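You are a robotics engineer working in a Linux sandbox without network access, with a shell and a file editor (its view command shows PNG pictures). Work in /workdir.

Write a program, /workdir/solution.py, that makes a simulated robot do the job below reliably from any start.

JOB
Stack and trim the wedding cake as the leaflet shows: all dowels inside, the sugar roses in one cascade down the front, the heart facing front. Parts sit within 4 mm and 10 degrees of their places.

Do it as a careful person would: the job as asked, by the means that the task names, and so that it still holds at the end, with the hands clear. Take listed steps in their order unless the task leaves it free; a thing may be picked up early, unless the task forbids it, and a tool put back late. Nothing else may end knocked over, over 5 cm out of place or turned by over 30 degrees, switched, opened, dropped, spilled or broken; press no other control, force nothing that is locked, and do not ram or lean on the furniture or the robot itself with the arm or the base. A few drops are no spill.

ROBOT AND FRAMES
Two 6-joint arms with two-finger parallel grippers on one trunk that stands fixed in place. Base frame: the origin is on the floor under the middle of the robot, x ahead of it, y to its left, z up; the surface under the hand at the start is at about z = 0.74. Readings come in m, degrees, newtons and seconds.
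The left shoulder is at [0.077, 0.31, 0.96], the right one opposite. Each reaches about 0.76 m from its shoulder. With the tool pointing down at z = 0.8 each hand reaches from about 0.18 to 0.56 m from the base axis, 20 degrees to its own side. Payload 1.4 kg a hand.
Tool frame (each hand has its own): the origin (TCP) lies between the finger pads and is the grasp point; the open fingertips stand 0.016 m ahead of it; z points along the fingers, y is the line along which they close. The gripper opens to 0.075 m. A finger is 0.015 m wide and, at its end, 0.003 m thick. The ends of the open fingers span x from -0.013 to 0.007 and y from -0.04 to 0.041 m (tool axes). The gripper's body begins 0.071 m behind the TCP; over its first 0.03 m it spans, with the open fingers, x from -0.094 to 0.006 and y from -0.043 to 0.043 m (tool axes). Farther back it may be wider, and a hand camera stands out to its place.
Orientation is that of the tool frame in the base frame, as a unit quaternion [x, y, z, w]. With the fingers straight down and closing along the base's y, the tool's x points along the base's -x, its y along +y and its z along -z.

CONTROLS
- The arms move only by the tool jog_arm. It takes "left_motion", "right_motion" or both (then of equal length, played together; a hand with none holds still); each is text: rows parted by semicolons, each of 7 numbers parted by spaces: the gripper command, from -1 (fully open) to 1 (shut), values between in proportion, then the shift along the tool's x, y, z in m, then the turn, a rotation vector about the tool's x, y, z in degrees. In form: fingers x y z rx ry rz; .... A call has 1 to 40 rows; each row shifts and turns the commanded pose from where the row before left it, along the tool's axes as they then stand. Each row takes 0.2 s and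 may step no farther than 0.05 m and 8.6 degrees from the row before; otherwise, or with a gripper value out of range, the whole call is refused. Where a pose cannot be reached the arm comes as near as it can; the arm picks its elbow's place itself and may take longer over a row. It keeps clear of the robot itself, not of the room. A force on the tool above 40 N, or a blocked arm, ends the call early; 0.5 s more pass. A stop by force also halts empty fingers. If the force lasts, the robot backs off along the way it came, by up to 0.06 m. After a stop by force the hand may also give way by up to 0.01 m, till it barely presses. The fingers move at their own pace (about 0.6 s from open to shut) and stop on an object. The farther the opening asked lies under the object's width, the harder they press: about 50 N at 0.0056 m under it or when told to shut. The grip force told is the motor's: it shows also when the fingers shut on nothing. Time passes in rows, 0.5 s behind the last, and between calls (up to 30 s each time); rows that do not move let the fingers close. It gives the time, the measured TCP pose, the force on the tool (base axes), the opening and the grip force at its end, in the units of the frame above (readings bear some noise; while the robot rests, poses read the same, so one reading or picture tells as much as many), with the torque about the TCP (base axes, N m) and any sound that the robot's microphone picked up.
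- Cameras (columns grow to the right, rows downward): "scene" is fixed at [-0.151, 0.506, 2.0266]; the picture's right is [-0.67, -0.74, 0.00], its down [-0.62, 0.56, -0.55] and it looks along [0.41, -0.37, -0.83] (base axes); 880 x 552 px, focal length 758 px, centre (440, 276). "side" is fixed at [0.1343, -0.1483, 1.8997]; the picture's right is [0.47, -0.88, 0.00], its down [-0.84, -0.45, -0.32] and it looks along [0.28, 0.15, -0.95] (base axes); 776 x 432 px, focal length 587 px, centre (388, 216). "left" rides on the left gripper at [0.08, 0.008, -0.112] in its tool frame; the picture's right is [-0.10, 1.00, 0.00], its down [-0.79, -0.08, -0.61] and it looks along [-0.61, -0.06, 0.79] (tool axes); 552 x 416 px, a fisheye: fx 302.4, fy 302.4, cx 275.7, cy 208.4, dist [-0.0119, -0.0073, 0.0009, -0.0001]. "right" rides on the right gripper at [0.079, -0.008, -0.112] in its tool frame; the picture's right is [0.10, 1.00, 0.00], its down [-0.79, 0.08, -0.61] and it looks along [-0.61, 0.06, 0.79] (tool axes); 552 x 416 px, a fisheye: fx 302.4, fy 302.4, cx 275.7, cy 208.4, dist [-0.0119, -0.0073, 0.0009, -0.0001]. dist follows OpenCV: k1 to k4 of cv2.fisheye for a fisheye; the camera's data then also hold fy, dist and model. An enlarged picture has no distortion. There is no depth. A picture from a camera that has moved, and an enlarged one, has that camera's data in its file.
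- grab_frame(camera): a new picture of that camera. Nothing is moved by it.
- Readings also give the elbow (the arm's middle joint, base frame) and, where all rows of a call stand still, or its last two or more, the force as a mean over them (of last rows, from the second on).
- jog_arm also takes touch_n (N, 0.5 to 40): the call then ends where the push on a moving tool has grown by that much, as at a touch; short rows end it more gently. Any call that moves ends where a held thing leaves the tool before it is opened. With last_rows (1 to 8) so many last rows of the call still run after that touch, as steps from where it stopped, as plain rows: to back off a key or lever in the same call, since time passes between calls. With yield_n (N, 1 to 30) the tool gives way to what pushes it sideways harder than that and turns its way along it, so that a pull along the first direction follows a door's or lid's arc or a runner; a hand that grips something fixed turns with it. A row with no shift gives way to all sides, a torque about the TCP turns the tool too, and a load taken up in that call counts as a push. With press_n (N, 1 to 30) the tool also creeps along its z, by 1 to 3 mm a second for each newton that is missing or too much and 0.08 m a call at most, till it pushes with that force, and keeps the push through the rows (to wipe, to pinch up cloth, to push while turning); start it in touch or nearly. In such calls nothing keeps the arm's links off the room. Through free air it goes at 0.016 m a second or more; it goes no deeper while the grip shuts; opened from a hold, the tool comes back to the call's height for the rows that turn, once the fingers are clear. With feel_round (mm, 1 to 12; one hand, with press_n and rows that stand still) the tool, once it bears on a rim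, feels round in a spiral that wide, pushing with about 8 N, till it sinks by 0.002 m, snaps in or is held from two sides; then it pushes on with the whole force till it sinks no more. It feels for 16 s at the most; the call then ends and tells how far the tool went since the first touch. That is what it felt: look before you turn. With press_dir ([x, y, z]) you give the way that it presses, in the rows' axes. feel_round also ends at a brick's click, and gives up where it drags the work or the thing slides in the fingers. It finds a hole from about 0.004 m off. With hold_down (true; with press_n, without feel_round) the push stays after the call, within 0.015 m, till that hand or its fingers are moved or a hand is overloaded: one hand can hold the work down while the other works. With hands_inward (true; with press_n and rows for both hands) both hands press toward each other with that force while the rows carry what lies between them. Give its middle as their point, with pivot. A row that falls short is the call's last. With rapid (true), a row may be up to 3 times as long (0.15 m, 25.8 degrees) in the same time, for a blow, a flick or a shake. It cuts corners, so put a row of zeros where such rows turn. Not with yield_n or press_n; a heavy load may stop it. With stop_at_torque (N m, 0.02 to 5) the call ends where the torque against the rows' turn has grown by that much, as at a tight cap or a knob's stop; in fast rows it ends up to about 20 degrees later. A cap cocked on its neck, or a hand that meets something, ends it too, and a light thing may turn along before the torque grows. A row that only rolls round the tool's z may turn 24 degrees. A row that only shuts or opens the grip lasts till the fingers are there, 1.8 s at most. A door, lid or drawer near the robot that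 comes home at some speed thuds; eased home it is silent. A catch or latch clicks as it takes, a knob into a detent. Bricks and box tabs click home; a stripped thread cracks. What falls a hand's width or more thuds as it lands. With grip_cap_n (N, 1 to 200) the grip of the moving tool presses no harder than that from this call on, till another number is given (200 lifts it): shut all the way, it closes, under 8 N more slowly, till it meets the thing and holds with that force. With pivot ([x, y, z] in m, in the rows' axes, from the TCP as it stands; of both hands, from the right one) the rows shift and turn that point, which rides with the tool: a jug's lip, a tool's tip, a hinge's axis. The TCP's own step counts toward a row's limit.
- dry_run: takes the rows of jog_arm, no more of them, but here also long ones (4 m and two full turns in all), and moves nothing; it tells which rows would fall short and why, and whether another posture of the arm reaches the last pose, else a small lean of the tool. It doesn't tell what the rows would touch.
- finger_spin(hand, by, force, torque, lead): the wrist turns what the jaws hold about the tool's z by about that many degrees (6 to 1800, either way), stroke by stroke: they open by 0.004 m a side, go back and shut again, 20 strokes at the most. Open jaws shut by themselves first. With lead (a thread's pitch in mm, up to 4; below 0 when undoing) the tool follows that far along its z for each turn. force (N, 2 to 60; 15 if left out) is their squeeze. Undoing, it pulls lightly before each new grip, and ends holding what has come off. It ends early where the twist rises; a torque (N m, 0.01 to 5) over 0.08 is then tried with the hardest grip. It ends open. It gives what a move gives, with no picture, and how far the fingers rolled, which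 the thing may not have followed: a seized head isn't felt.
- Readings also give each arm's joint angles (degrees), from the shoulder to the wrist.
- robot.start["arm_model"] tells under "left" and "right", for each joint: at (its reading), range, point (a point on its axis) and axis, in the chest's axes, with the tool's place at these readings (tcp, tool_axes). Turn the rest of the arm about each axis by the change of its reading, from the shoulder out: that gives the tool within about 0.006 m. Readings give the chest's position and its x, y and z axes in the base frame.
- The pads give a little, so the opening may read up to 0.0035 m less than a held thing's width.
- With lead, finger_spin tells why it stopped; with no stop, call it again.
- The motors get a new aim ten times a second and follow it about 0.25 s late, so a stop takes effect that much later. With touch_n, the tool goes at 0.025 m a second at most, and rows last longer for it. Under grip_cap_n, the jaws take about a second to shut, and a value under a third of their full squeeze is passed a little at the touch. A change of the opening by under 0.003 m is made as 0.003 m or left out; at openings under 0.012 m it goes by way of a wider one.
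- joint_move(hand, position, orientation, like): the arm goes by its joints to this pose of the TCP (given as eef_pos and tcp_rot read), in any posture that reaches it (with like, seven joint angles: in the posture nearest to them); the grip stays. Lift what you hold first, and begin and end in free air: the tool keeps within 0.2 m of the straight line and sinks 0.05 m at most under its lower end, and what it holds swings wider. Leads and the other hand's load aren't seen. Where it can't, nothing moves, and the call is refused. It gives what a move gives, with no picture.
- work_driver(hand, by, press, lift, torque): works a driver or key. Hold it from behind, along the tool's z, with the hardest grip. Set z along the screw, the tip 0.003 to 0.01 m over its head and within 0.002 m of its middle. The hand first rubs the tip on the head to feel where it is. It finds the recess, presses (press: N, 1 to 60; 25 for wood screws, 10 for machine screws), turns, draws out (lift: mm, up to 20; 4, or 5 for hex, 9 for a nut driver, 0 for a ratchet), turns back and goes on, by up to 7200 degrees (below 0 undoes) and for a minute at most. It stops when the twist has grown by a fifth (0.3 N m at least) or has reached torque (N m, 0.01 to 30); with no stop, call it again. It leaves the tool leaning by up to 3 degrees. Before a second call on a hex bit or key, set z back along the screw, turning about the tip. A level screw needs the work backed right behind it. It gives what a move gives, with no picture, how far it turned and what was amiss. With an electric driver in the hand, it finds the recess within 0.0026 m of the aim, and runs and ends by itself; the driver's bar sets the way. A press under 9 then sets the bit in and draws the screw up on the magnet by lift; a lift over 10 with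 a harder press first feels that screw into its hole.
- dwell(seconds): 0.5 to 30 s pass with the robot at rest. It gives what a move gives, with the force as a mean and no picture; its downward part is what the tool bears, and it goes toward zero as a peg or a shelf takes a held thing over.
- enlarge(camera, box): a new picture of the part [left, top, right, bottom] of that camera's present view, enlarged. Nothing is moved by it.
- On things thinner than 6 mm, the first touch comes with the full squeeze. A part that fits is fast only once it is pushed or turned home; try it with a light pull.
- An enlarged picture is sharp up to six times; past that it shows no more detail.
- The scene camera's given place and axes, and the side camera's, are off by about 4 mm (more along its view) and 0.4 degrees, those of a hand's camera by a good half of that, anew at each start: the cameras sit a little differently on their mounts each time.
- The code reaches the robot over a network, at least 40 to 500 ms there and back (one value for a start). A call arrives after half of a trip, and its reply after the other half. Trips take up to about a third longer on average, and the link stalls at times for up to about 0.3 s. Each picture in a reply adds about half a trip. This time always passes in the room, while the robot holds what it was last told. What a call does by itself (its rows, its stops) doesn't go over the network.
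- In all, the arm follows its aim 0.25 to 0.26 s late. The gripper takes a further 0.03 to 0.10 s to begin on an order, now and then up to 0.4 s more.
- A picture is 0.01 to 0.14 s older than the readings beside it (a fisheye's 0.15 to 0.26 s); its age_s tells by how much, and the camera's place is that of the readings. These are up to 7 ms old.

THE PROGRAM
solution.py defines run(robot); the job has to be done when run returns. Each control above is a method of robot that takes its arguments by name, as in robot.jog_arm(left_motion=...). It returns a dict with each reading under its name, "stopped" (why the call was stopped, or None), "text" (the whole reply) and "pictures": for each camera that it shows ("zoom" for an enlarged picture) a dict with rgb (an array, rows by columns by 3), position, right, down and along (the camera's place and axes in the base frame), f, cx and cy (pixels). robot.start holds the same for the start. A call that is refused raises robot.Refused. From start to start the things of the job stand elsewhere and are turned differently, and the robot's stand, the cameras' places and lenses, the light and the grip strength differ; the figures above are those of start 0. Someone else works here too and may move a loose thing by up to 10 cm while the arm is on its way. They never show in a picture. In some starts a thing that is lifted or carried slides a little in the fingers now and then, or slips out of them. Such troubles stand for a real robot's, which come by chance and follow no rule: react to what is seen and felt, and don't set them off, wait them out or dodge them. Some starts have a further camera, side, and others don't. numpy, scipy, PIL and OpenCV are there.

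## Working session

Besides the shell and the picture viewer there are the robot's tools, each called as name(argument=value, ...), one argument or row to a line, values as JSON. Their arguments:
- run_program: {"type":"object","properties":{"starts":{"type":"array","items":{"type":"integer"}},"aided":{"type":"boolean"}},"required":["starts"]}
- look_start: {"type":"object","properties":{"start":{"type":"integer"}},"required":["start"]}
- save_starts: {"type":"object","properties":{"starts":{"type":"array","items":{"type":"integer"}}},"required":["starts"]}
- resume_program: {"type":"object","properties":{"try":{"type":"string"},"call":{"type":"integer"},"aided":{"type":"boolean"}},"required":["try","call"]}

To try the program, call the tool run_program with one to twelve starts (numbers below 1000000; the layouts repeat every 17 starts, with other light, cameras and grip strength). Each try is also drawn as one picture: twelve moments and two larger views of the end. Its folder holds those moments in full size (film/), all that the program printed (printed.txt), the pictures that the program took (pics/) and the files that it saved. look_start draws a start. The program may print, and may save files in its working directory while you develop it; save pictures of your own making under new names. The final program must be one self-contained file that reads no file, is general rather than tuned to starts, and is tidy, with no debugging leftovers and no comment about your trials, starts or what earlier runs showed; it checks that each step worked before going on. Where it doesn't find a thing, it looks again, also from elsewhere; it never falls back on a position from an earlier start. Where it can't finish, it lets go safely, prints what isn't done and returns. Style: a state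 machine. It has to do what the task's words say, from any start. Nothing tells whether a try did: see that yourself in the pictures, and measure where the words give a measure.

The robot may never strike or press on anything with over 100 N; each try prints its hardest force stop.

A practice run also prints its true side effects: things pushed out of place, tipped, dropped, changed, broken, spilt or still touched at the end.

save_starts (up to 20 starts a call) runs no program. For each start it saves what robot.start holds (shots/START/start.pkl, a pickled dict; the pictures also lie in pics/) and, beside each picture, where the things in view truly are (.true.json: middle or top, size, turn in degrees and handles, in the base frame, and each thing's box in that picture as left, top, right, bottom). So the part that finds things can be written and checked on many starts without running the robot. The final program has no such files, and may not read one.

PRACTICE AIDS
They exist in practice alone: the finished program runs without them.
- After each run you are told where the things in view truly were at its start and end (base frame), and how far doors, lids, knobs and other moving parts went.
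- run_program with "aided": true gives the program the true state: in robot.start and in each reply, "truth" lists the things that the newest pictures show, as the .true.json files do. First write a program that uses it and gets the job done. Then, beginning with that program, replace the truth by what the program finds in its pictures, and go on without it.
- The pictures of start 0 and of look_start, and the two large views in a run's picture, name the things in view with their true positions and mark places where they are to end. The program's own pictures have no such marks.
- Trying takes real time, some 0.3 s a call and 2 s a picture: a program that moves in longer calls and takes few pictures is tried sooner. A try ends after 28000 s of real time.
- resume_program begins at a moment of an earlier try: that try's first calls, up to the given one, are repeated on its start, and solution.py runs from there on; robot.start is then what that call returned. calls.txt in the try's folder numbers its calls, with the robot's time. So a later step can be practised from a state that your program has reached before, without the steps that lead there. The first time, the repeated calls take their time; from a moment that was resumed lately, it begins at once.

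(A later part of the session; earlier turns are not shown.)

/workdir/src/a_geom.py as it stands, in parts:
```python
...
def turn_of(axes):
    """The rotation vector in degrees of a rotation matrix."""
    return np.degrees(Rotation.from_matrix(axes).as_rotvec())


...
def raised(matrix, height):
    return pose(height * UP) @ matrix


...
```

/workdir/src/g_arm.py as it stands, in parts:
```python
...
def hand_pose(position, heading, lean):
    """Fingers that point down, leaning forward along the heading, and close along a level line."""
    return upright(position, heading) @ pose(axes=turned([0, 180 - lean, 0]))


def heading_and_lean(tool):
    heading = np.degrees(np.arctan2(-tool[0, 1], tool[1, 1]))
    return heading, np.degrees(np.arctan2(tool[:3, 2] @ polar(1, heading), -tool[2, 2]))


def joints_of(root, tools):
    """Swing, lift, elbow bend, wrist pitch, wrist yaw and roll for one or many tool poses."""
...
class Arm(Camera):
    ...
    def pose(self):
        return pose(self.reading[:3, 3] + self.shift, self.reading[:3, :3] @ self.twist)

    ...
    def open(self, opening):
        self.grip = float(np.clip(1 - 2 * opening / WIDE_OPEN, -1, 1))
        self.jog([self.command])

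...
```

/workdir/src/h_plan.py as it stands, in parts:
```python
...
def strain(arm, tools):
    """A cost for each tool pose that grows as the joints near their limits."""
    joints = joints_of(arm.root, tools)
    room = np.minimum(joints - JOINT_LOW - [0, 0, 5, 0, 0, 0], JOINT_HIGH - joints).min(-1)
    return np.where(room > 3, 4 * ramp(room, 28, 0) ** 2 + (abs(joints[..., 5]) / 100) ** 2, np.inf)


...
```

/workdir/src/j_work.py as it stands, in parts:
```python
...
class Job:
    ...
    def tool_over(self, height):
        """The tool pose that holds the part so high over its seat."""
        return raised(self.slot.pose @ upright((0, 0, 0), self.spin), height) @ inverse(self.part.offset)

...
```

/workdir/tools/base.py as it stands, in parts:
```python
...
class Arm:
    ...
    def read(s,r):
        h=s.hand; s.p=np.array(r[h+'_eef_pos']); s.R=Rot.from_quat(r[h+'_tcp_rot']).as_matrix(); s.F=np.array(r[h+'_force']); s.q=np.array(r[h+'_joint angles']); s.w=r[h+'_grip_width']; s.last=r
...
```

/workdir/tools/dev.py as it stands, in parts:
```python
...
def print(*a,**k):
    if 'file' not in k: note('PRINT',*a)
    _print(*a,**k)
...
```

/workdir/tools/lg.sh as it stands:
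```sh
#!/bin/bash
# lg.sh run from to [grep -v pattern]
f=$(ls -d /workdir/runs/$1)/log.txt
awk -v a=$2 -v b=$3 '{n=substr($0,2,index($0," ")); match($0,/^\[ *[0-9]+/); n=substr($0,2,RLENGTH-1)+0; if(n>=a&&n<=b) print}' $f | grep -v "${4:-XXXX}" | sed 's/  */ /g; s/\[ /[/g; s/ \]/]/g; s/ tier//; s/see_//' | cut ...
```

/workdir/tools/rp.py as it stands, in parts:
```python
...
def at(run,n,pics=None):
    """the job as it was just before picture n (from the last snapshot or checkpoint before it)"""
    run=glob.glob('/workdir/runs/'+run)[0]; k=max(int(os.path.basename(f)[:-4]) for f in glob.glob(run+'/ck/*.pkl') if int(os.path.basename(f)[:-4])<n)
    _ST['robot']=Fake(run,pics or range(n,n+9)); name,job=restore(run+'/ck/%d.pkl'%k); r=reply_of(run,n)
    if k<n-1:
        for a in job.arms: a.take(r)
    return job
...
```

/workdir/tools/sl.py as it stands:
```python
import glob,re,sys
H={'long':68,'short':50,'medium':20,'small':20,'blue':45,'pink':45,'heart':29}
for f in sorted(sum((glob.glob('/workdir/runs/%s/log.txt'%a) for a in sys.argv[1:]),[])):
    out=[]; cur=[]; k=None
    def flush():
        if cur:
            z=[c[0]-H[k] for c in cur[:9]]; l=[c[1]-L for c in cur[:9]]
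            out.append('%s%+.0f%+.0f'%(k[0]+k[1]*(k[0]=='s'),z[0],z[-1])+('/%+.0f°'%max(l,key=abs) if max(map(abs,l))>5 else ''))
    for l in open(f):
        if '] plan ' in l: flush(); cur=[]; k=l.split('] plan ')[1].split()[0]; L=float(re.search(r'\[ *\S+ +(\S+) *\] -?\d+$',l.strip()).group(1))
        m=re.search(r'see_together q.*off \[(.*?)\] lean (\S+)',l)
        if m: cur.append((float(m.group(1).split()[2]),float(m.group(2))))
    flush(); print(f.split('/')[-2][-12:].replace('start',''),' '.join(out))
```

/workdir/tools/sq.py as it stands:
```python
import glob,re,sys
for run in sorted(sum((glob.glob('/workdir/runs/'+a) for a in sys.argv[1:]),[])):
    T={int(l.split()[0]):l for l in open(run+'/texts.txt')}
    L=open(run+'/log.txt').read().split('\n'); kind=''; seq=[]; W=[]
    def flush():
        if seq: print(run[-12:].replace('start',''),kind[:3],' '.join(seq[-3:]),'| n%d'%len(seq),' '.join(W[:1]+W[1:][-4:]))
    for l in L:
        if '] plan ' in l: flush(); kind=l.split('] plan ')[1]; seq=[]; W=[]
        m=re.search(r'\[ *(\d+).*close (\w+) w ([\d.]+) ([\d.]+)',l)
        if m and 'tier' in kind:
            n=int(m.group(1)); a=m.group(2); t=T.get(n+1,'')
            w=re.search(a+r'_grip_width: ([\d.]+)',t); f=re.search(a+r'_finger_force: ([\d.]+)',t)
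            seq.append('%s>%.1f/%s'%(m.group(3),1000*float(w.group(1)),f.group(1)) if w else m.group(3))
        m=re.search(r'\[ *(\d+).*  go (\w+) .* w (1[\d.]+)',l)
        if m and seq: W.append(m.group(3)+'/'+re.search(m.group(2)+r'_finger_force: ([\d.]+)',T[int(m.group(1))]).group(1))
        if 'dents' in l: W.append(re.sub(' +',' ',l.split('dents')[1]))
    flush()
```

run_program(
  starts=[115,119,116,117,111,113,104,118],
)

```text
start 115: the program ran to its end; ended at 263 s after 175 calls; force stops 0; side effects: none; picture: runs/043_start115/film.png
truly, at the start (base frame, m): long dowel middle [0.477, 0.302, 0.786], turned -79.0 degrees; long dowel middle [0.487, 0.253, 0.786], turned -79.0 degrees; long dowel middle [0.496, 0.204, 0.786], turned -79.0 degrees; long dowel middle [0.505, 0.155, 0.786], turned -79.0 degrees; medium cake tier middle [0.272, 0.156, 0.786], turned 89.0 degrees; short dowel middle [0.433, 0.269, 0.777], turned -79.0 degrees; short dowel middle [0.442, 0.22, 0.777], turned -79.0 degrees; short dowel middle [0.451, 0.17, 0.777], turned -79.0 degrees; small cake tier middle [0.396, -0.544, 0.78], turned -47.0 degrees; blue sugar rose middle [0.451, -0.249, 0.775], turned -99.0 degrees; pink sugar rose middle [0.441, -0.308, 0.775], turned -99.0 degrees; blue sugar rose middle [0.432, -0.367, 0.775], turned -99.0 degrees; pink sugar rose middle [0.393, -0.27, 0.775], turned -99.0 degrees; blue sugar rose middle [0.383, -0.329, 0.775], turned -99.0 degrees; heart topper middle [0.265, -0.412, 0.78], turned 87.0 degrees; large cake tier middle [0.4, -0.05, 0.81], turned -90.0 degrees
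truly, at the end (base frame, m): long dowel middle [0.477, 0.302, 0.786], turned -79.0 degrees; long dowel middle [0.487, 0.253, 0.786], turned -79.0 degrees; long dowel middle [0.496, 0.204, 0.786], turned -79.0 degrees; long dowel middle [0.505, 0.155, 0.786], turned -79.0 degrees; medium cake tier middle [0.4, -0.05, 0.896], turned -89.0 degrees; short dowel middle [0.433, 0.269, 0.777], turned -79.0 degrees; short dowel middle [0.442, 0.22, 0.777], turned -79.0 degrees; short dowel middle [0.451, 0.17, 0.777], turned -79.0 degrees; small cake tier middle [0.4, -0.05, 0.952], turned 90.0 degrees; blue sugar rose middle [0.451, -0.249, 0.775], turned -99.0 degrees; pink sugar rose middle [0.441, -0.308, 0.775], turned -99.0 degrees; blue sugar rose middle [0.432, -0.367, 0.775], turned -99.0 degrees; pink sugar rose middle [0.393, -0.27, 0.775], turned -99.0 degrees; blue sugar rose middle [0.383, -0.329, 0.775], turned -99.0 degrees; heart topper middle [0.265, -0.412, 0.78], turned 87.0 degrees; sugar flower block middle [0.415, -0.304, 0.754], turned -99.0 degrees
In step 'carry': the small tier has slipped out of the fingers.
The cake is finished.

start 119: the program ran to its end; ended at 133 s after 80 calls; force stops 0; side effects: tier middle is still touched; picture: runs/043_start119/film.png
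truly, at the start (base frame, m): long dowel middle [0.578, 0.251, 0.786], turned -82.0 degrees; long dowel middle [0.585, 0.202, 0.786], turned -82.0 degrees; long dowel middle [0.592, 0.152, 0.786], turned -82.0 degrees; long dowel middle [0.599, 0.103, 0.786], turned -82.0 degrees; medium cake tier middle [0.388, 0.21, 0.786], turned 90.0 degrees; short dowel middle [0.532, 0.219, 0.777], turned -82.0 degrees; short dowel middle [0.539, 0.17, 0.777], turned -82.0 degrees; short dowel middle [0.546, 0.12, 0.777], turned -82.0 degrees; small cake tier middle [0.375, -0.352, 0.78], turned -147.0 degrees; blue sugar rose middle [0.599, -0.29, 0.775], turned -96.0 degrees; pink sugar rose middle [0.592, -0.349, 0.775], turned -96.0 degrees; blue sugar rose middle [0.586, -0.409, 0.775], turned -96.0 degrees; pink sugar rose middle [0.542, -0.314, 0.775], turned -96.0 degrees; blue sugar rose middle [0.535, -0.373, 0.775], turned -96.0 degrees; heart topper middle [0.457, -0.537, 0.78], turned 138.0 degrees; sugar flower block middle [0.565, -0.346, 0.754], turned -96.0 degrees
truly, at the end (base frame, m): long dowel middle [0.578, 0.251, 0.786], turned -82.0 degrees; long dowel middle [0.585, 0.202, 0.786], turned -82.0 degrees; long dowel middle [0.592, 0.152, 0.786], turned -82.0 degrees; long dowel middle [0.599, 0.103, 0.786], turned -82.0 degrees; medium cake tier middle [0.455, -0.096, 0.935], turned -90.0 degrees; short dowel middle [0.532, 0.219, 0.777], turned -82.0 degrees; short dowel middle [0.539, 0.17, 0.777], turned -82.0 degrees; short dowel middle [0.546, 0.12, 0.777], turned -82.0 degrees; small cake tier middle [0.375, -0.352, 0.78], turned -147.0 degrees; blue sugar rose middle [0.599, -0.29, 0.775], turned -96.0 degrees; pink sugar rose middle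 [0.592, -0.349, 0.775], turned -96.0 degrees; blue sugar rose middle [0.586, -0.409, 0.775], turned -96.0 degrees; pink sugar rose middle [0.542, -0.314, 0.775], turned -96.0 degrees; blue sugar rose middle [0.535, -0.373, 0.775], turned -96.0 degrees; heart topper middle [0.457, -0.537, 0.78], turned 138.0 degrees; large cake tier middle [0.45, -0.1, 0.81], turned -90.0 degrees
In step 'carry': the medium tier is not seen over the cake.
In step 'recover': the left arm cannot reach so far.
In step 'recover': the left arm cannot reach so far.
In step 'recover': the left arm cannot reach so far.
In step 'recover': the left arm cannot reach so far.
In step 'recover': the left arm cannot reach so far.
In step 'recover': the left arm cannot reach so far.
In step 'give_up': the left arm cannot reach so far.
In step 'give_up': the left arm cannot reach so far.
Not done: medium tier on the large tier, small tier on the medium tier.

start 116: the program ran to its end; ended at 236 s after 153 calls; force stops 0; side effects: none; picture: runs/043_start116/film.png
truly, at the start (base frame, m): long dowel middle [0.598, 0.313, 0.786], turned -97.0 degrees; long dowel middle [0.592, 0.263, 0.786], turned -97.0 degrees; long dowel middle [0.585, 0.213, 0.786], turned -97.0 degrees; long dowel middle [0.579, 0.164, 0.786], turned -97.0 degrees; medium cake tier middle [0.352, 0.265, 0.786], turned 6.0 degrees; short dowel middle [0.545, 0.294, 0.777], turned -97.0 degrees; short dowel middle [0.539, 0.245, 0.777], turned -97.0 degrees; short dowel middle [0.532, 0.195, 0.777], turned -97.0 degrees; small cake tier middle [0.764, -0.307, 0.78], turned -170.0 degrees; blue sugar rose middle [0.557, -0.225, 0.775], turned -89.0 degrees; pink sugar rose middle [0.558, -0.285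, 0.775], turned -89.0 degrees; blue sugar rose middle [0.559, -0.345, 0.775], turned -89.0 degrees; pink sugar rose middle [0.503, -0.256, 0.775], turned -89.0 degrees; blue sugar rose middle [0.504, -0.316, 0.775], turned -89.0 degrees; heart topper middle [0.414, -0.312, 0.78], turned 125.0 degrees; sugar flower block middle [0.531, -0.285, 0.754], turned -89.0 degrees
truly, at the end (base frame, m): long dowel middle [0.598, 0.313, 0.786], turned -97.0 degrees; long dowel middle [0.592, 0.263, 0.786], turned -97.0 degrees; long dowel middle [0.585, 0.213, 0.786], turned -97.0 degrees; long dowel middle [0.579, 0.164, 0.786], turned -97.0 degrees; medium cake tier middle [0.45, -0.05, 0.896], turned -91.0 degrees; short dowel middle [0.545, 0.294, 0.777], turned -97.0 degrees; short dowel middle [0.539, 0.245, 0.777], turned -97.0 degrees; short dowel middle [0.532, 0.195, 0.777], turned -97.0 degrees; small cake tier middle [0.45, -0.05, 0.952], turned -91.0 degrees; blue sugar rose middle [0.557, -0.225, 0.775], turned -89.0 degrees; pink sugar rose middle [0.558, -0.285, 0.775], turned -89.0 degrees; blue sugar rose middle [0.559, -0.345, 0.775], turned -89.0 degrees; pink sugar rose middle [0.503, -0.256, 0.775], turned -89.0 degrees; blue sugar rose middle [0.504, -0.316, 0.775], turned -89.0 degrees; heart topper middle [0.414, -0.312, 0.78], turned 125.0 degrees; sugar flower block middle [0.531, -0.285, 0.754], turned -89.0 degrees
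The cake is finished.

start 117: the program ran to its end; ended at 167 s after 144 calls; force stops 0; side effects: none; picture: runs/043_start117/film.png
truly, at the start (base frame, m): long dowel middle [0.555, 0.382, 0.786], turned -70.0 degrees; long dowel middle [0.572, 0.335, 0.786], turned -70.0 degrees; long dowel middle [0.588, 0.288, 0.786], turned -70.0 degrees; long dowel middle [0.605, 0.241, 0.786], turned -70.0 degrees; medium cake tier middle [0.373, 0.23, 0.786], turned -109.0 degrees; short dowel middle [0.516, 0.341, 0.777], turned -70.0 degrees; short dowel middle [0.533, 0.294, 0.777], turned -70.0 degrees; short dowel middle [0.55, 0.247, 0.777], turned -70.0 degrees; small cake tier middle [0.318, -0.101, 0.78], turned -5.0 degrees; blue sugar rose middle [0.491, -0.2, 0.775], turned -81.0 degrees; pink sugar rose middle [0.5, -0.26, 0.775], turned -81.0 degrees; blue sugar rose middle [0.51, -0.319, 0.775], turned -81.0 degrees; pink sugar rose middle [0.442, -0.239, 0.775], turned -81.0 degrees; blue sugar rose middle [0.452, -0.298, 0.775], turned -81.0 degrees; heart topper middle [0.575, -0.428, 0.78], turned 86.0 degrees; sugar flower block middle [0.474, -0.264, 0.754], turned -81.0 degrees
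truly, at the end (base frame, m): long dowel middle [0.555, 0.382, 0.786], turned -70.0 degrees; long dowel middle [0.572, 0.335, 0.786], turned -70.0 degrees; long dowel middle [0.588, 0.288, 0.786], turned -70.0 degrees; long dowel middle [0.605, 0.241, 0.786], turned -70.0 degrees; medium cake tier middle [0.5, 0.0, 0.896], turned -91.0 degrees; short dowel middle [0.516, 0.341, 0.777], turned -70.0 degrees; short dowel middle [0.533, 0.294, 0.777], turned -70.0 degrees; short dowel middle [0.55, 0.247, 0.777], turned -70.0 degrees; small cake tier middle [0.5, 0.0, 0.952], turned 0.0 degrees; blue sugar rose middle [0.491, -0.2, 0.775], turned -81.0 degrees; pink sugar rose middle [0.5, -0.26, 0.775], turned -81.0 degrees; blue sugar rose middle [0.51, -0.319, 0.775], turned -81.0 degrees; pink sugar rose middle [0.442, -0.239, 0.775], turned -81.0 degrees; blue sugar rose middle [0.452, -0.298, 0.775], turned -81.0 degrees; heart topper middle [0.575, -0.428, 0.78], turned 86.0 degrees; sugar flower block middle [0.474, -0.264, 0.754], turned -81.0 degrees
The cake is finished.

start 111: the program ran to its end; ended at 229 s after 171 calls; force stops 0; side effects: none; picture: runs/043_start111/film.png
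truly, at the start (base frame, m): long dowel middle [0.577, 0.265, 0.786], turned -96.0 degrees; long dowel middle [0.572, 0.215, 0.786], turned -96.0 degrees; long dowel middle [0.567, 0.165, 0.786], turned -96.0 degrees; long dowel middle [0.563, 0.116, 0.786], turned -96.0 degrees; medium cake tier middle [0.354, 0.316, 0.786], turned 144.0 degrees; short dowel middle [0.525, 0.245, 0.777], turned -96.0 degrees; short dowel middle [0.52, 0.195, 0.777], turned -96.0 degrees; short dowel middle [0.515, 0.145, 0.777], turned -96.0 degrees; small cake tier middle [0.613, -0.457, 0.78], turned -5.0 degrees; blue sugar rose middle [0.575, -0.24, 0.775], turned -95.0 degrees; pink sugar rose middle [0.569, -0.3, 0.775], turned -95.0 degrees; blue sugar rose middle [0.564, -0.36, 0.775], turned -95.0 degrees; pink sugar rose middle [0.518, -0.265, 0.775], turned -95.0 degrees; blue sugar rose middle [0.513, -0.325, 0.775], turned -95.0 degrees; heart topper middle [0.327, -0.346, 0.78], turned 7.0 degrees; sugar flower block middle [0.543, -0.298, 0.754], turned -95.0 degrees
truly, at the end (base frame, m): long dowel middle [0.577, 0.265, 0.786], turned -96.0 degrees; long dowel middle [0.572, 0.215, 0.786], turned -96.0 degrees; long dowel middle [0.567, 0.165, 0.786], turned -96.0 degrees; long dowel middle [0.563, 0.116, 0.786], turned -96.0 degrees; medium cake tier middle [0.45, -0.051, 0.896], turned -89.0 degrees; short dowel middle [0.525, 0.245, 0.777], turned -96.0 degrees; short dowel middle [0.52, 0.195, 0.777], turned -96.0 degrees; short dowel middle [0.515, 0.145, 0.777], turned -96.0 degrees; small cake tier middle [0.45, -0.05, 0.952], turned 89.0 degrees; blue sugar rose middle [0.575, -0.24, 0.775], turned -95.0 degrees; pink sugar rose middle [0.569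, -0.3, 0.775], turned -95.0 degrees; blue sugar rose middle [0.564, -0.36, 0.775], turned -95.0 degrees; pink sugar rose middle [0.518, -0.265, 0.775], turned -95.0 degrees; blue sugar rose middle [0.513, -0.325, 0.775], turned -95.0 degrees; heart topper middle [0.327, -0.346, 0.78], turned 7.0 degrees; sugar flower block middle [0.543, -0.298, 0.754], turned -95.0 degrees
The cake is finished.

start 113: the program ran to its end; ended at 270 s after 179 calls; force stops 0; side effects: none; picture: runs/043_start113/film.png
truly, at the start (base frame, m): long dowel middle [0.543, 0.22, 0.786], turned -62.0 degrees; long dowel middle [0.566, 0.176, 0.786], turned -62.0 degrees; long dowel middle [0.59, 0.132, 0.786], turned -62.0 degrees; long dowel middle [0.613, 0.088, 0.786], turned -62.0 degrees; medium cake tier middle [0.353, 0.223, 0.786], turned 117.0 degrees; short dowel middle [0.511, 0.175, 0.777], turned -62.0 degrees; short dowel middle [0.534, 0.131, 0.777], turned -62.0 degrees; short dowel middle [0.558, 0.087, 0.777], turned -62.0 degrees; small cake tier middle [0.324, -0.382, 0.78], turned 177.0 degrees; blue sugar rose middle [0.607, -0.285, 0.775], turned -88.0 degrees; pink sugar rose middle [0.608, -0.345, 0.775], turned -88.0 degrees; blue sugar rose middle [0.61, -0.405, 0.775], turned -88.0 degrees; pink sugar rose middle [0.553, -0.316, 0.775], turned -88.0 degrees; blue sugar rose middle [0.555, -0.376, 0.775], turned -88.0 degrees; heart topper middle [0.472, -0.432, 0.78], turned -93.0 degrees; sugar flower block middle [0.581, -0.345, 0.754], turned -88.0 degrees
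truly, at the end (base frame, m): long dowel middle [0.543, 0.22, 0.786], turned -62.0 degrees; long dowel middle [0.566, 0.176, 0.786], turned -62.0 degrees; long dowel middle [0.59, 0.132, 0.786], turned -62.0 degrees; long dowel middle [0.613, 0.088, 0.786], turned -62.0 degrees; medium cake tier middle [0.45, -0.1, 0.896], turned -91.0 degrees; short dowel middle [0.511, 0.175, 0.777], turned -62.0 degrees; short dowel middle [0.534, 0.131, 0.777], turned -62.0 degrees; short dowel middle [0.558, 0.087, 0.777], turned -62.0 degrees; small cake tier middle [0.45, -0.1, 0.952], turned -91.0 degrees; blue sugar rose middle [0.607, -0.285, 0.775], turned -88.0 degrees; pink sugar rose middle [0.608, -0.345, 0.775], turned -88.0 degrees; blue sugar rose middle [0.61, -0.405, 0.775], turned -88.0 degrees; pink sugar rose middle [0.553, -0.316, 0.775], turned -88.0 degrees; blue sugar rose middle [0.555, -0.376, 0.775], turned -88.0 degrees; heart topper middle [0.472, -0.432, 0.78], turned -93.0 degrees; sugar flower block middle [0.581, -0.345, 0.754], turned -88.0 degrees
In step 'grip': the small tier has slipped out of the fingers.
The cake is finished.

start 104: the program ran to its end; ended at 174 s after 140 calls; force stops 0; side effects: none; picture: runs/043_start104/film.png
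truly, at the start (base frame, m): long dowel middle [0.616, 0.224, 0.786], turned -100.0 degrees; long dowel middle [0.607, 0.175, 0.786], turned -100.0 degrees; long dowel middle [0.598, 0.126, 0.786], turned -100.0 degrees; long dowel middle [0.589, 0.077, 0.786], turned -100.0 degrees; medium cake tier middle [0.36, 0.12, 0.786], turned -84.0 degrees; short dowel middle [0.562, 0.208, 0.777], turned -100.0 degrees; short dowel middle [0.554, 0.159, 0.777], turned -100.0 degrees; short dowel middle [0.545, 0.11, 0.777], turned -100.0 degrees; small cake tier middle [0.315, -0.431, 0.78], turned -31.0 degrees; blue sugar rose middle [0.529, -0.319, 0.775], turned -115.0 degrees; pink sugar rose middle [0.504, -0.373, 0.775], turned -115.0 degrees; blue sugar rose middle [0.478, -0.427, 0.775], turned -115.0 degrees; pink sugar rose middle [0.468, -0.323, 0.775], turned -115.0 degrees; blue sugar rose middle [0.442, -0.377, 0.775], turned -115.0 degrees; heart topper middle [0.588, -0.499, 0.78], turned 169.0 degrees; large cake tier middle [0.45, -0.1, 0.81], turned -90.0 degrees
truly, at the end (base frame, m): long dowel middle [0.616, 0.224, 0.786], turned -100.0 degrees; long dowel middle [0.607, 0.175, 0.786], turned -100.0 degrees; long dowel middle [0.598, 0.126, 0.786], turned -100.0 degrees; long dowel middle [0.589, 0.077, 0.786], turned -100.0 degrees; medium cake tier middle [0.45, -0.1, 0.896], turned -88.0 degrees; short dowel middle [0.562, 0.208, 0.777], turned -100.0 degrees; short dowel middle [0.554, 0.159, 0.777], turned -100.0 degrees; short dowel middle [0.545, 0.11, 0.777], turned -100.0 degrees; small cake tier middle [0.45, -0.1, 0.952], turned 91.0 degrees; blue sugar rose middle [0.529, -0.319, 0.775], turned -115.0 degrees; pink sugar rose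 middle [0.504, -0.373, 0.775], turned -115.0 degrees; blue sugar rose middle [0.478, -0.427, 0.775], turned -115.0 degrees; pink sugar rose middle [0.468, -0.323, 0.775], turned -115.0 degrees; blue sugar rose middle [0.442, -0.377, 0.775], turned -115.0 degrees; heart topper middle [0.588, -0.499, 0.78], turned 169.0 degrees; sugar flower block middle [0.48, -0.361, 0.754], turned -115.0 degrees
The cake is finished.

start 118: the program ran to its end; ended at 206 s after 137 calls; force stops 0; side effects: none; picture: runs/043_start118/film.png
truly, at the start (base frame, m): long dowel middle [0.562, 0.363, 0.786], turned -80.0 degrees; long dowel middle [0.571, 0.313, 0.786], turned -80.0 degrees; long dowel middle [0.58, 0.264, 0.786], turned -80.0 degrees; long dowel middle [0.588, 0.215, 0.786], turned -80.0 degrees; medium cake tier middle [0.382, 0.274, 0.786], turned 109.0 degrees; short dowel middle [0.517, 0.329, 0.777], turned -80.0 degrees; short dowel middle [0.526, 0.28, 0.777], turned -80.0 degrees; short dowel middle [0.535, 0.231, 0.777], turned -80.0 degrees; small cake tier middle [0.309, -0.422, 0.78], turned 128.0 degrees; blue sugar rose middle [0.551, -0.231, 0.775], turned -84.0 degrees; pink sugar rose middle [0.557, -0.291, 0.775], turned -84.0 degrees; blue sugar rose middle [0.563, -0.351, 0.775], turned -84.0 degrees; pink sugar rose middle [0.5, -0.267, 0.775], turned -84.0 degrees; blue sugar rose middle [0.506, -0.326, 0.775], turned -84.0 degrees; heart topper middle [0.357, -0.157, 0.78], turned -176.0 degrees; sugar flower block middle [0.53, -0.294, 0.754], turned -84.0 degrees
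truly, at the end (base frame, m): long dowel middle [0.562, 0.363, 0.786], turned -80.0 degrees; long dowel middle [0.571, 0.313, 0.786], turned -80.0 degrees; long dowel middle [0.58, 0.264, 0.786], turned -80.0 degrees; long dowel middle [0.588, 0.215, 0.786], turned -80.0 degrees; medium cake tier middle [0.45, 0.0, 0.896], turned -91.0 degrees; short dowel middle [0.517, 0.329, 0.777], turned -80.0 degrees; short dowel middle [0.526, 0.28, 0.777], turned -80.0 degrees; short dowel middle [0.535, 0.231, 0.777], turned -80.0 degrees; small cake tier middle [0.45, 0.0, 0.952], turned -91.0 degrees; blue sugar rose middle [0.551, -0.231, 0.775], turned -84.0 degrees; pink sugar rose middle [0.557, -0.291, 0.775], turned -84.0 degrees; blue sugar rose middle [0.563, -0.351, 0.775], turned -84.0 degrees; pink sugar rose middle [0.5, -0.267, 0.775], turned -84.0 degrees; blue sugar rose middle [0.506, -0.326, 0.775], turned -84.0 degrees; heart topper middle [0.357, -0.157, 0.78], turned -176.0 degrees; sugar flower block middle [0.53, -0.294, 0.754], turned -84.0 degrees
The cake is finished.
```

```bash
cd /workdir && python tools/sq.py '043*'; for r in 115 113; do echo "# $r"; grep -B9 -A3 "slipped" runs/043_start$r/log.txt | cut -c1-170 | grep -v register; done; W=170 tools/lg.sh 043_start119 55 72 "xxx"
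```

```text
043_104 med 14.4>14.2/4.5 13.9>13.4/7.1 13.4>13.2/5.8 | n9 13.2/5.8 13.2/6.1 13.2/5.7 13.4/6.8  [98.8 96. ] [99.8 95.4] q 0.98
043_104 sma 16.1>13.9/5.6 | n1 13.9/5.2 13.9/5.4 13.9/4.7 13.9/5.6  [100. 99.8] [100.1 99.5] q 0.94
043_111 med 14.4>14.4/3.6 14.0>13.7/6.4 13.7>13.7/6.1 | n8 13.7/6.1 13.7/7.1 13.7/7.1
043_111 med 14.8>14.8/3.5 14.0>13.7/7.3 13.7>13.7/6.5 | n8 13.7/6.5 13.7/6.1 13.7/6.1 13.7/6.0  [ 99.3 100. ] [ 99.3 100. ] q 0.98
043_111 sma 14.0>14.0/4.8 13.7>13.3/6.8 13.3>13.3/6.8 | n9 13.3/6.8 13.3/6.9 13.3/7.0 13.3/7.2  [ 98.2 100.2] [98.2 99.9] q 0.96
043_113 med 14.4>14.4/3.6 13.9>13.7/6.9 13.7>13.7/6.3 | n7 13.7/6.3 13.7/6.4 13.9/7.3
043_113 med 14.9>14.6/3.1 14.6>14.6/3.5 14.4>13.9/6.1 | n6 13.9/6.5 13.9/5.4 13.9/6.0 13.9/5.4  [ 99.8 100. ] [ 99.6 100.1] q 0.97
043_113 sma 14.9>14.9/2.4 14.6>14.6/3.7 13.9>13.9/5.8 | n6 
043_113 sma 14.4>14.4/4.3 14.4>14.4/3.8 13.7>13.4/5.9 | n6 13.4/5.4 13.4/6.2 13.4/6.1 13.4/5.8  [100.3 97.9] [100.2 97.7] q 0.94
043_115 med 14.3>14.3/4.4 13.9>13.4/6.7 13.4>13.4/6.8 | n9 13.4/6.8 13.4/6.6 13.4/6.5
043_115 med 14.3>14.2/4.8 13.7>13.4/7.0 13.4>13.3/6.2 | n9 13.3/6.2 13.3/6.8 13.3/6.1 13.4/6.8  [97.6 97.7] [97.5 97.4] q 0.98
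043_115 sma 14.3>14.3/3.7 13.7>13.5/6.7 13.5>13.5/7.1 | n9 13.5/7.1
043_115 sma 14.2>14.2/4.0 13.7>13.4/7.1 13.4>13.3/6.7 | n9 13.3/6.7 13.3/6.6 13.3/6.2 13.4/7.3  [99.4 97.8] [99.1 98.1] q 0.92
043_116 med 14.2>14.2/4.5 13.9>13.4/7.3 13.4>13.4/6.7 | n10 13.4/6.7 13.4/7.1 13.4/6.5 13.4/7.1  [97.7 99.5] [97.2 99.8] q 0.97
043_116 sma 14.1>14.1/4.5 13.4>13.3/7.3 13.3>13.3/6.5 | n9 13.3/6.5 13.3/7.1 13.1/7.0
043_116 sma 15.8>13.6/4.6 | n1 13.8/5.1 13.8/4.7 13.8/4.6 13.8/4.6  [100.2 99.6] [99.8 98.7] q 0.95
043_117 med 14.4>14.4/3.4 13.6>13.6/6.5 13.6>13.6/6.6 | n8 13.6/6.6 13.6/6.5 13.6/6.3 13.6/6.3  [98.2 99.8] [ 97.8 100. ] q 0.95
043_117 sma 14.0>14.0/4.9 13.6>13.2/6.6 13.2>13.2/6.4 | n10 13.2/6.4 13.2/5.9 13.2/6.2 13.2/6.2  [ 96.7 100.4] [ 96.6 100.2] q 0.92
043_118 med 14.7>14.7/3.5 14.5>14.5/3.8 14.0>13.8/6.2 | n6 13.8/6.2 13.8/6.6 13.8/6.2
043_118 med 15.0>14.7/3.1 14.7>14.7/3.5 14.3>14.0/5.8 | n6 13.8/5.9 13.8/5.6 13.8/6.1 14.0/6.5  [ 99.5 100.1] [ 99.5 100. ] q 0.98
043_118 sma 14.7>14.7/2.8 14.5>14.5/3.8 14.0>13.8/6.6 | n6 13.8/6.6 13.8/6.2 13.8/6.3 13.8/5.6  [100.3 99.3] [100. 99.3] q 0.94
043_119 med 14.4>14.4/3.8 14.1>13.7/6.6 13.7>13.7/6.2 | n7 13.7/6.2 13.7/6.5 14.1/7.0
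043_119 med 14.4>14.4/3.7 14.1>13.7/6.3 13.7>13.7/6.3 | n7 13.7/6.3 13.7/5.9 13.7/6.1
# 115
[113   165] close right w 14.4 4.0
[115   168] close right w 14.3 3.9
[117   170] close right w 13.7 7.8
[119   173] close right w 13.5 6.2
[120   175]   go right 1 [ 394.7 -553.2  843.9] [-1.3 32.1] err [-0.9  1.   0.4] 0.1 w 13.5 F [ 0.9  0.  -4.7]
[120   175] ===== carry
[121   179] STOP stopped in row 11 (right hand): the held thing left the tool; the commanded pose is now the measured one
[121   179] SOUND ['heard: thud']
[121   179]   go right 6 [ 397.6  -51.7 1040.9] [45.  32.1] err [  -2.6 -501.8   -5.4] 46.3 w 0.0
[121   179] PRINT In step 'carry': the small tier has slipped out of the fingers.
[121   179] ===== recover
[121   179] ===== survey
[122   182]   go right 6 [ 270. -440. 1040.] [25. 15.] err [ 0.1 -0.   2.1] 0.6 w 0.0
# 113
[114   167] grasp miss [1.  0.5 0.9]
[115   170] close right w 14.9 3.3
[117   173] close right w 14.9 2.8
[119   176] close right w 14.9 3.0
[121   178] close right w 14.9 3.1
[123   181] close right w 14.6 3.6
[125   184] close right w 13.9 6.6
[127   189] STOP stopped in row 7 (right hand): the held thing left the tool; the commanded pose is now the measured one
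[127   189]   go right 1 [ 318.1 -382.6  843.8] [-47.8  31.8] err [ 4.4 -0.6  4. ] 1.2 w 0.0 F [ 0.3 -0.1 -0.3]
[127   189] PRINT In step 'grip': the small tier has slipped out of the fingers.
[127   189] ===== recover
[127   189] ===== survey
[128   194]   go right 6 [ 270. -440. 1040.] [25. 15.] err [0.9 0.6 1. ] 0.4 w 0.0
[55 90] register left medium q 0.95 [0.4 0.4 -0.] [0.1 -0.2 0.1]
[55 90] grasp miss [-1.1 0.9 -0.5]
[56 93] close left w 16.0 2.2
[58 97] close left w 15.2 2.7
[60 100] close left w 15.2 2.2
[62 102] close left w 14.8 4.0
[64 106] close left w 14.4 4.1
[66 108] close left w 14.1 7.9
[68 111] close left w 13.7 6.0
[69 114] go left 1 [388. 219.1 852.2] [30.8 36.1] err [-1.4 1.3 1.7] 1.0 w 13.7 F [-0.1 -0.5 -8.]
[69 114] ===== carry
[70 122] go left 6 [431.9 -86.7 987.2] [-43.9 36.1] err [8.3 6.5 4.] 1.1 w 13.7
[71 122] locate left large q 0.91 [20.1 -0.2 1.6] [-1.6 2.6 -0.2] at [445.1 -100. 850.] 0.2 corr [-13.3 -7. 3.1] [-0. -2.6 -0.9]
[72 123] post [0.1 0.3 0.6 0.6] [40. 45.]
```

```bash
cd /workdir && python tools/sl.py '036*' '037*' '039*' '042*' '043*'; W=170 tools/lg.sh 043_start119 72 82 "xxx" | head -30
```

```text
036_103 l-2-2 l-3-3 l-3-2 l-1-1 m-0+0 sh+0+1 sh+1+1 sh-0-0 sm-2-2 b-4-4 p+1+1 b-2-2 p-0-0 b-2-2 h+2+2
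036_104 l-1-1 l-3-2 l-4-4 l-2-2 m+0+1 sh-1-0 sh+0-2/-16° sh-2-1 sm+5+4 b-0-1 p-1-1 b-1-2 p-0-0 b-0-1 h-3-3
036_105 l-1-1 l-2-2 l+2+2 l-2-2 m+2+3 sh-2-2 sh+0+0 sh-1-1 sm-0+0 b-1-2 p+0+0 b-0-0 p-1-1 b-2-2 h+1+2
036_107 l+2+2 l-3-2 l-2-2 l-2-2 m-0+1 sh-1-1 sh-1-1 sh-0-0 sm-2-2 b-1-1 p-2-2 b-1-1 p-1-1 b-1-1 h-2-2
036_108 l-1-1 l-2-2 l-2-2 l-2-2 m+0+1 sh-2-2 sh-1-1 sh-2-2 sm-1-0 b-1+1/-16°
036_109 l-1-1 l-2-2 l-1-1 l-1-1 m-0+0 sh-1-1 sh-1-1 sh-1-1 sm-1-1 b-0+0 p+0+0 b-0-0 p-1-1 b+0+0 h+1+1
037_108 l+1+1 l-2-2 l-2-2 l+0-0 m-1+0 sh-1-1 sh-1-1 sh-1-1 sm-2-2 b-1-1 p-2-2 b-1-1 p-0-1 b+0+0 h-0-0
037_110 l-3-2 l-2-2 l-2-2 l-3-3 m+0+2 sh-5-4 sh+1+1 sh-1-0
037_111 l+0+0 l-2-1 l-1-1 l-2-2 m+0+2 sh-1-1 sh-0-0 sh+2+2 sm-3-3 b-1-1 p-0-0 b-1-1 p-2-1 b-1-0 h+0-0
037_112 l-1-0 l-1-1 l-3-2 l-1-2 m+1+3 sh-1-1 sh-2-2 sh-1-1 sm-1-1 b-2-2 p-2-3 b-2-2 p-1-1 b-2-3 h-2-2
037_113 l+0+1 l-2-2 l-2-2 l-2-2 m-2-2 sh-0-0 sh-4-4 sh-1-1 sm-1-1 b+2+1 p+2+3 b-1-2 p-0-0 b-2-2 h-1-1
037_114 l-2-2 l-2-1 l-3-3 l-2-2 m-1-1 sh+0+1 sh+1+1 sh+2+2 sm-2-2 b-1-2/-6° p+0+0 b-0-0 p-2-2 b-1-1 h+13+13
039_110 l-3-2 l-3-3 l-1-1 l-2-2 m+2+5 sh-6-5 sh-2-2 sh-0-0 sm-2-2 b-2-2 p-1-1 b-1-1 p+2+2 b-1-1 h+0+0
039_113 l-2-2 l+1+1 l+0+1 l-3-3 m-2-0 sh+0+0 sh+3+2 sh-2-1 sm+0+0 b-1-1 p-1-1 b-2-2 p-0-1 b-1-1 h-0-0
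039_115 l-1-1 l-2-2 l-2-2 l-1-1 m+1+4
039_116 l-1+1 l-2-2 l+5+5 l-1-0 m-0-0 sh+0+0 sh+2+2 sh-0-0
039_117 l+1+1 l-1-1 l-2-2 l-2-2 m+1+2 sh+0+2 sh-1-27 sh-1+1 sm-2-2 b-4-4 p+2+2/-12° b-2-2 p-1-1 b-2-2
039_118 l-4-4 l-0-0 l-2-2 l-1-1 m+1+2 sh+0+1 sh+0+0 sh-1-1 sm-1-1 b+2+2 p-1-1 b-0-1 p+1+1 b-0-1 h-2-2
042_115 l-0-0 l+0+1 l-1-1 l-1-1 m-1-1 sh-3-2 sh-2-2 sh-1-1 sm-1-1 b-2-2 p-1-1 b-2-3 p-1-1 b-1-1 h-2-2
042_116 l-2-2 l+0+0 l+1+2 l-1-1 m-1+0 sh+1+1 sh-1-0 sh-2-2 sm+2+3 b+1+1 b-1-1 p-2-2 b-1-2 p-2-2 b-2-2 h-1-1
042_117 l+0+0 l+0+0 l+0+2 l-3-2 m-0+0 sh+0+0 sh-0-0 sh-1-1 sm+0+0 b+2-1 p+0+0 b-1-1 p+0+0 b-1-1 h-1-1
042_119 l-3-2 l-4-4 l-1-1 l+0-0 m-0-0 sh-1-0 sh-0-0/-7° sh-0-0 sm-2-2 b-0+0 p-0-0 b+0+0 p-1-2 b-2-2 h-1-1
042_120 l-3-3 l+0+0 l-3-2 l+1+1 m-0-1 sh-2-2 sh-0-0 sh-0+0 sm+0-0 b-1-1 p-2-3 b+0-0 p-2-2 b-1-2 h+2+2
042_123 l-2-2 l-3-3 l-1-1 l-1-1 m+0+1 sh-1-0 sh-1-0 sh+0+0 sm+0+0 b-1-1 p-2-2 b-2-2 p+0-0 b-1-1 h-4-4
043_104 m+0+2 sm-2-1
043_111 m+0+1 sm+3+3
043_113 m+9+9 sm-2-2
043_115 m+1+2 sm-1-1
043_116 m-1-1 sm+5+5
043_117 m+0+2 sm+3+3
043_118 m-0+0 sm-2-2
043_119 m+0+0
[72 123] post [0.1 0.3 0.6 0.6] [40. 45.]
[74 127] go right 1 [311.1 -200.9 983.6] [40. 45.] err [-1.3 -0.1 1.] 0.3 w 74.9
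[75 127] locate right large q 0.92 [2.2 -1. -8.8] [0.4 2.2 -0.5] at [445.1 -100. 850.] 0.2 corr [-6.6 0.7 4.1] [0.8 -1.4 -1.6]
[77 127] together q [84 93 93 89] sq [82. 99.] off [0.8 -0.8 20.5] lean 35.8 H [0.3 0.2 0.9]
[77 127] miss [-29.6 19.8 25.5] tilt 3.1 yaw 1.4
[78 132] go left 1 [445.9 -100.9 974.5] [-43.6 35.8] err [3.4 0.5 -1.8] 2.5 w 13.7
[80 132] together TROUBLE the medium is not seen over the cake [1.4 9.5 9.5 8.4]
[80 132] PRINT In step 'carry': the medium is not seen over the cake.
[80 132] ===== recover
[80 132] PRINT In step 'recover': the left arm cannot reach so far.
[80 132] ===== recover
[80 132] PRINT In step 'recover': the left arm cannot reach so far.
[80 132] ===== recover
[80 132] PRINT In step 'recover': the left arm cannot reach so far.
[80 132] ===== recover
[80 132] PRINT In step 'recover': the left arm cannot reach so far.
[80 132] ===== recover
[80 132] PRINT In step 'recover': the left arm cannot reach so far.
[80 132] ===== recover
[80 132] PRINT In step 'recover': the left arm cannot reach so far.
[80 132] ===== give_up
[80 132] PRINT In step 'give_up': the left arm cannot reach so far.
[80 132] ===== give_up
[80 132] PRINT In step 'give_up': the left arm cannot reach so far.
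[80 132] PRINT Not done: medium on the large tier, small tier on the medium tier.
[80 132] cpu 13
```

```bash
cd /workdir && cat > /tmp/t1.py <<'EOF'
exec(open('/workdir/tools/rp.py').read())
job=at('043_start119',79); arm=job.arm
print(joints_of(arm.root,arm.pose),joints_of(arm.root,arm.reading),heading_and_lean(arm.pose),arm.shift*1000,turn_of(arm.twist))
print(joints_of(arm.root,job.tool_over(.03)),joints_of(arm.root,job.tool_over(.04)))
for a in job.arms:
    p=job.part; 
    for h in (-135,-45,45,135):
      for lean in (20,28,36,44):
        T=raised(job.slot.pose@hand_pose([0,0,.02],h,lean),.04)
        s=strain(a,T)
        if np.isfinite(s): print(a.name,h,lean,joints_of(a.root,T),'%.1f'%s)
EOF
python /tmp/t1.py; grep "plan " runs/043_start119/log.txt; python tools/ovm.py 2 700 043_start119:76,77,79,80
```

```text
[-46.   49.1  26.1  71.5   1.2  -1.6] [-44.3  58.9   7.   83.   -0.3   1.4] (np.float64(-44.057806977365786), np.float64(33.30606697080252)) [-13.4  -7.3   2.2] [-0.6 -2.3 -1.5]
[-46.3  43.4  39.5  61.4   1.4  -2.3] [-46.3  43.9  36.3  64.1   1.4  -2.3]
left -45 36 [-46.2  43.1  37.9  63.    0.8  -1.1] 0.0
left -45 44 [-46.3  34.   56.8  45.2   1.   -1.1] 0.0
right -45 20 [ 29.4  35.5  44.9  93.9 -19.2  73.3] 3.0
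right -45 28 [ 32.5  33.3  49.4  90.7 -27.3  75.7] 2.4
right -45 36 [ 35.6  31.8  53.4  87.9 -35.4  78.2] 1.9
right -45 44 [ 38.5  31.   56.9  85.7 -43.6  80.8] 1.6
right 45 20 [ 26.8  27.9  57.6  75.4   6.2 -17.3] 0.1
right 45 28 [ 25.7  20.2  70.3  62.9   9.  -17.3] 0.0
right 45 36 [ 24.6  13.7  81.6  50.5  11.9 -16.9] 0.0
right 45 44 [ 23.3   8.1  92.   38.   15.  -16.1] 0.0
[ 17    21] plan medium tier False left 0.6 [45.3 28. ] 0
[ 46    74] plan medium tier True left 0.4 [28.8 36. ] 0
```

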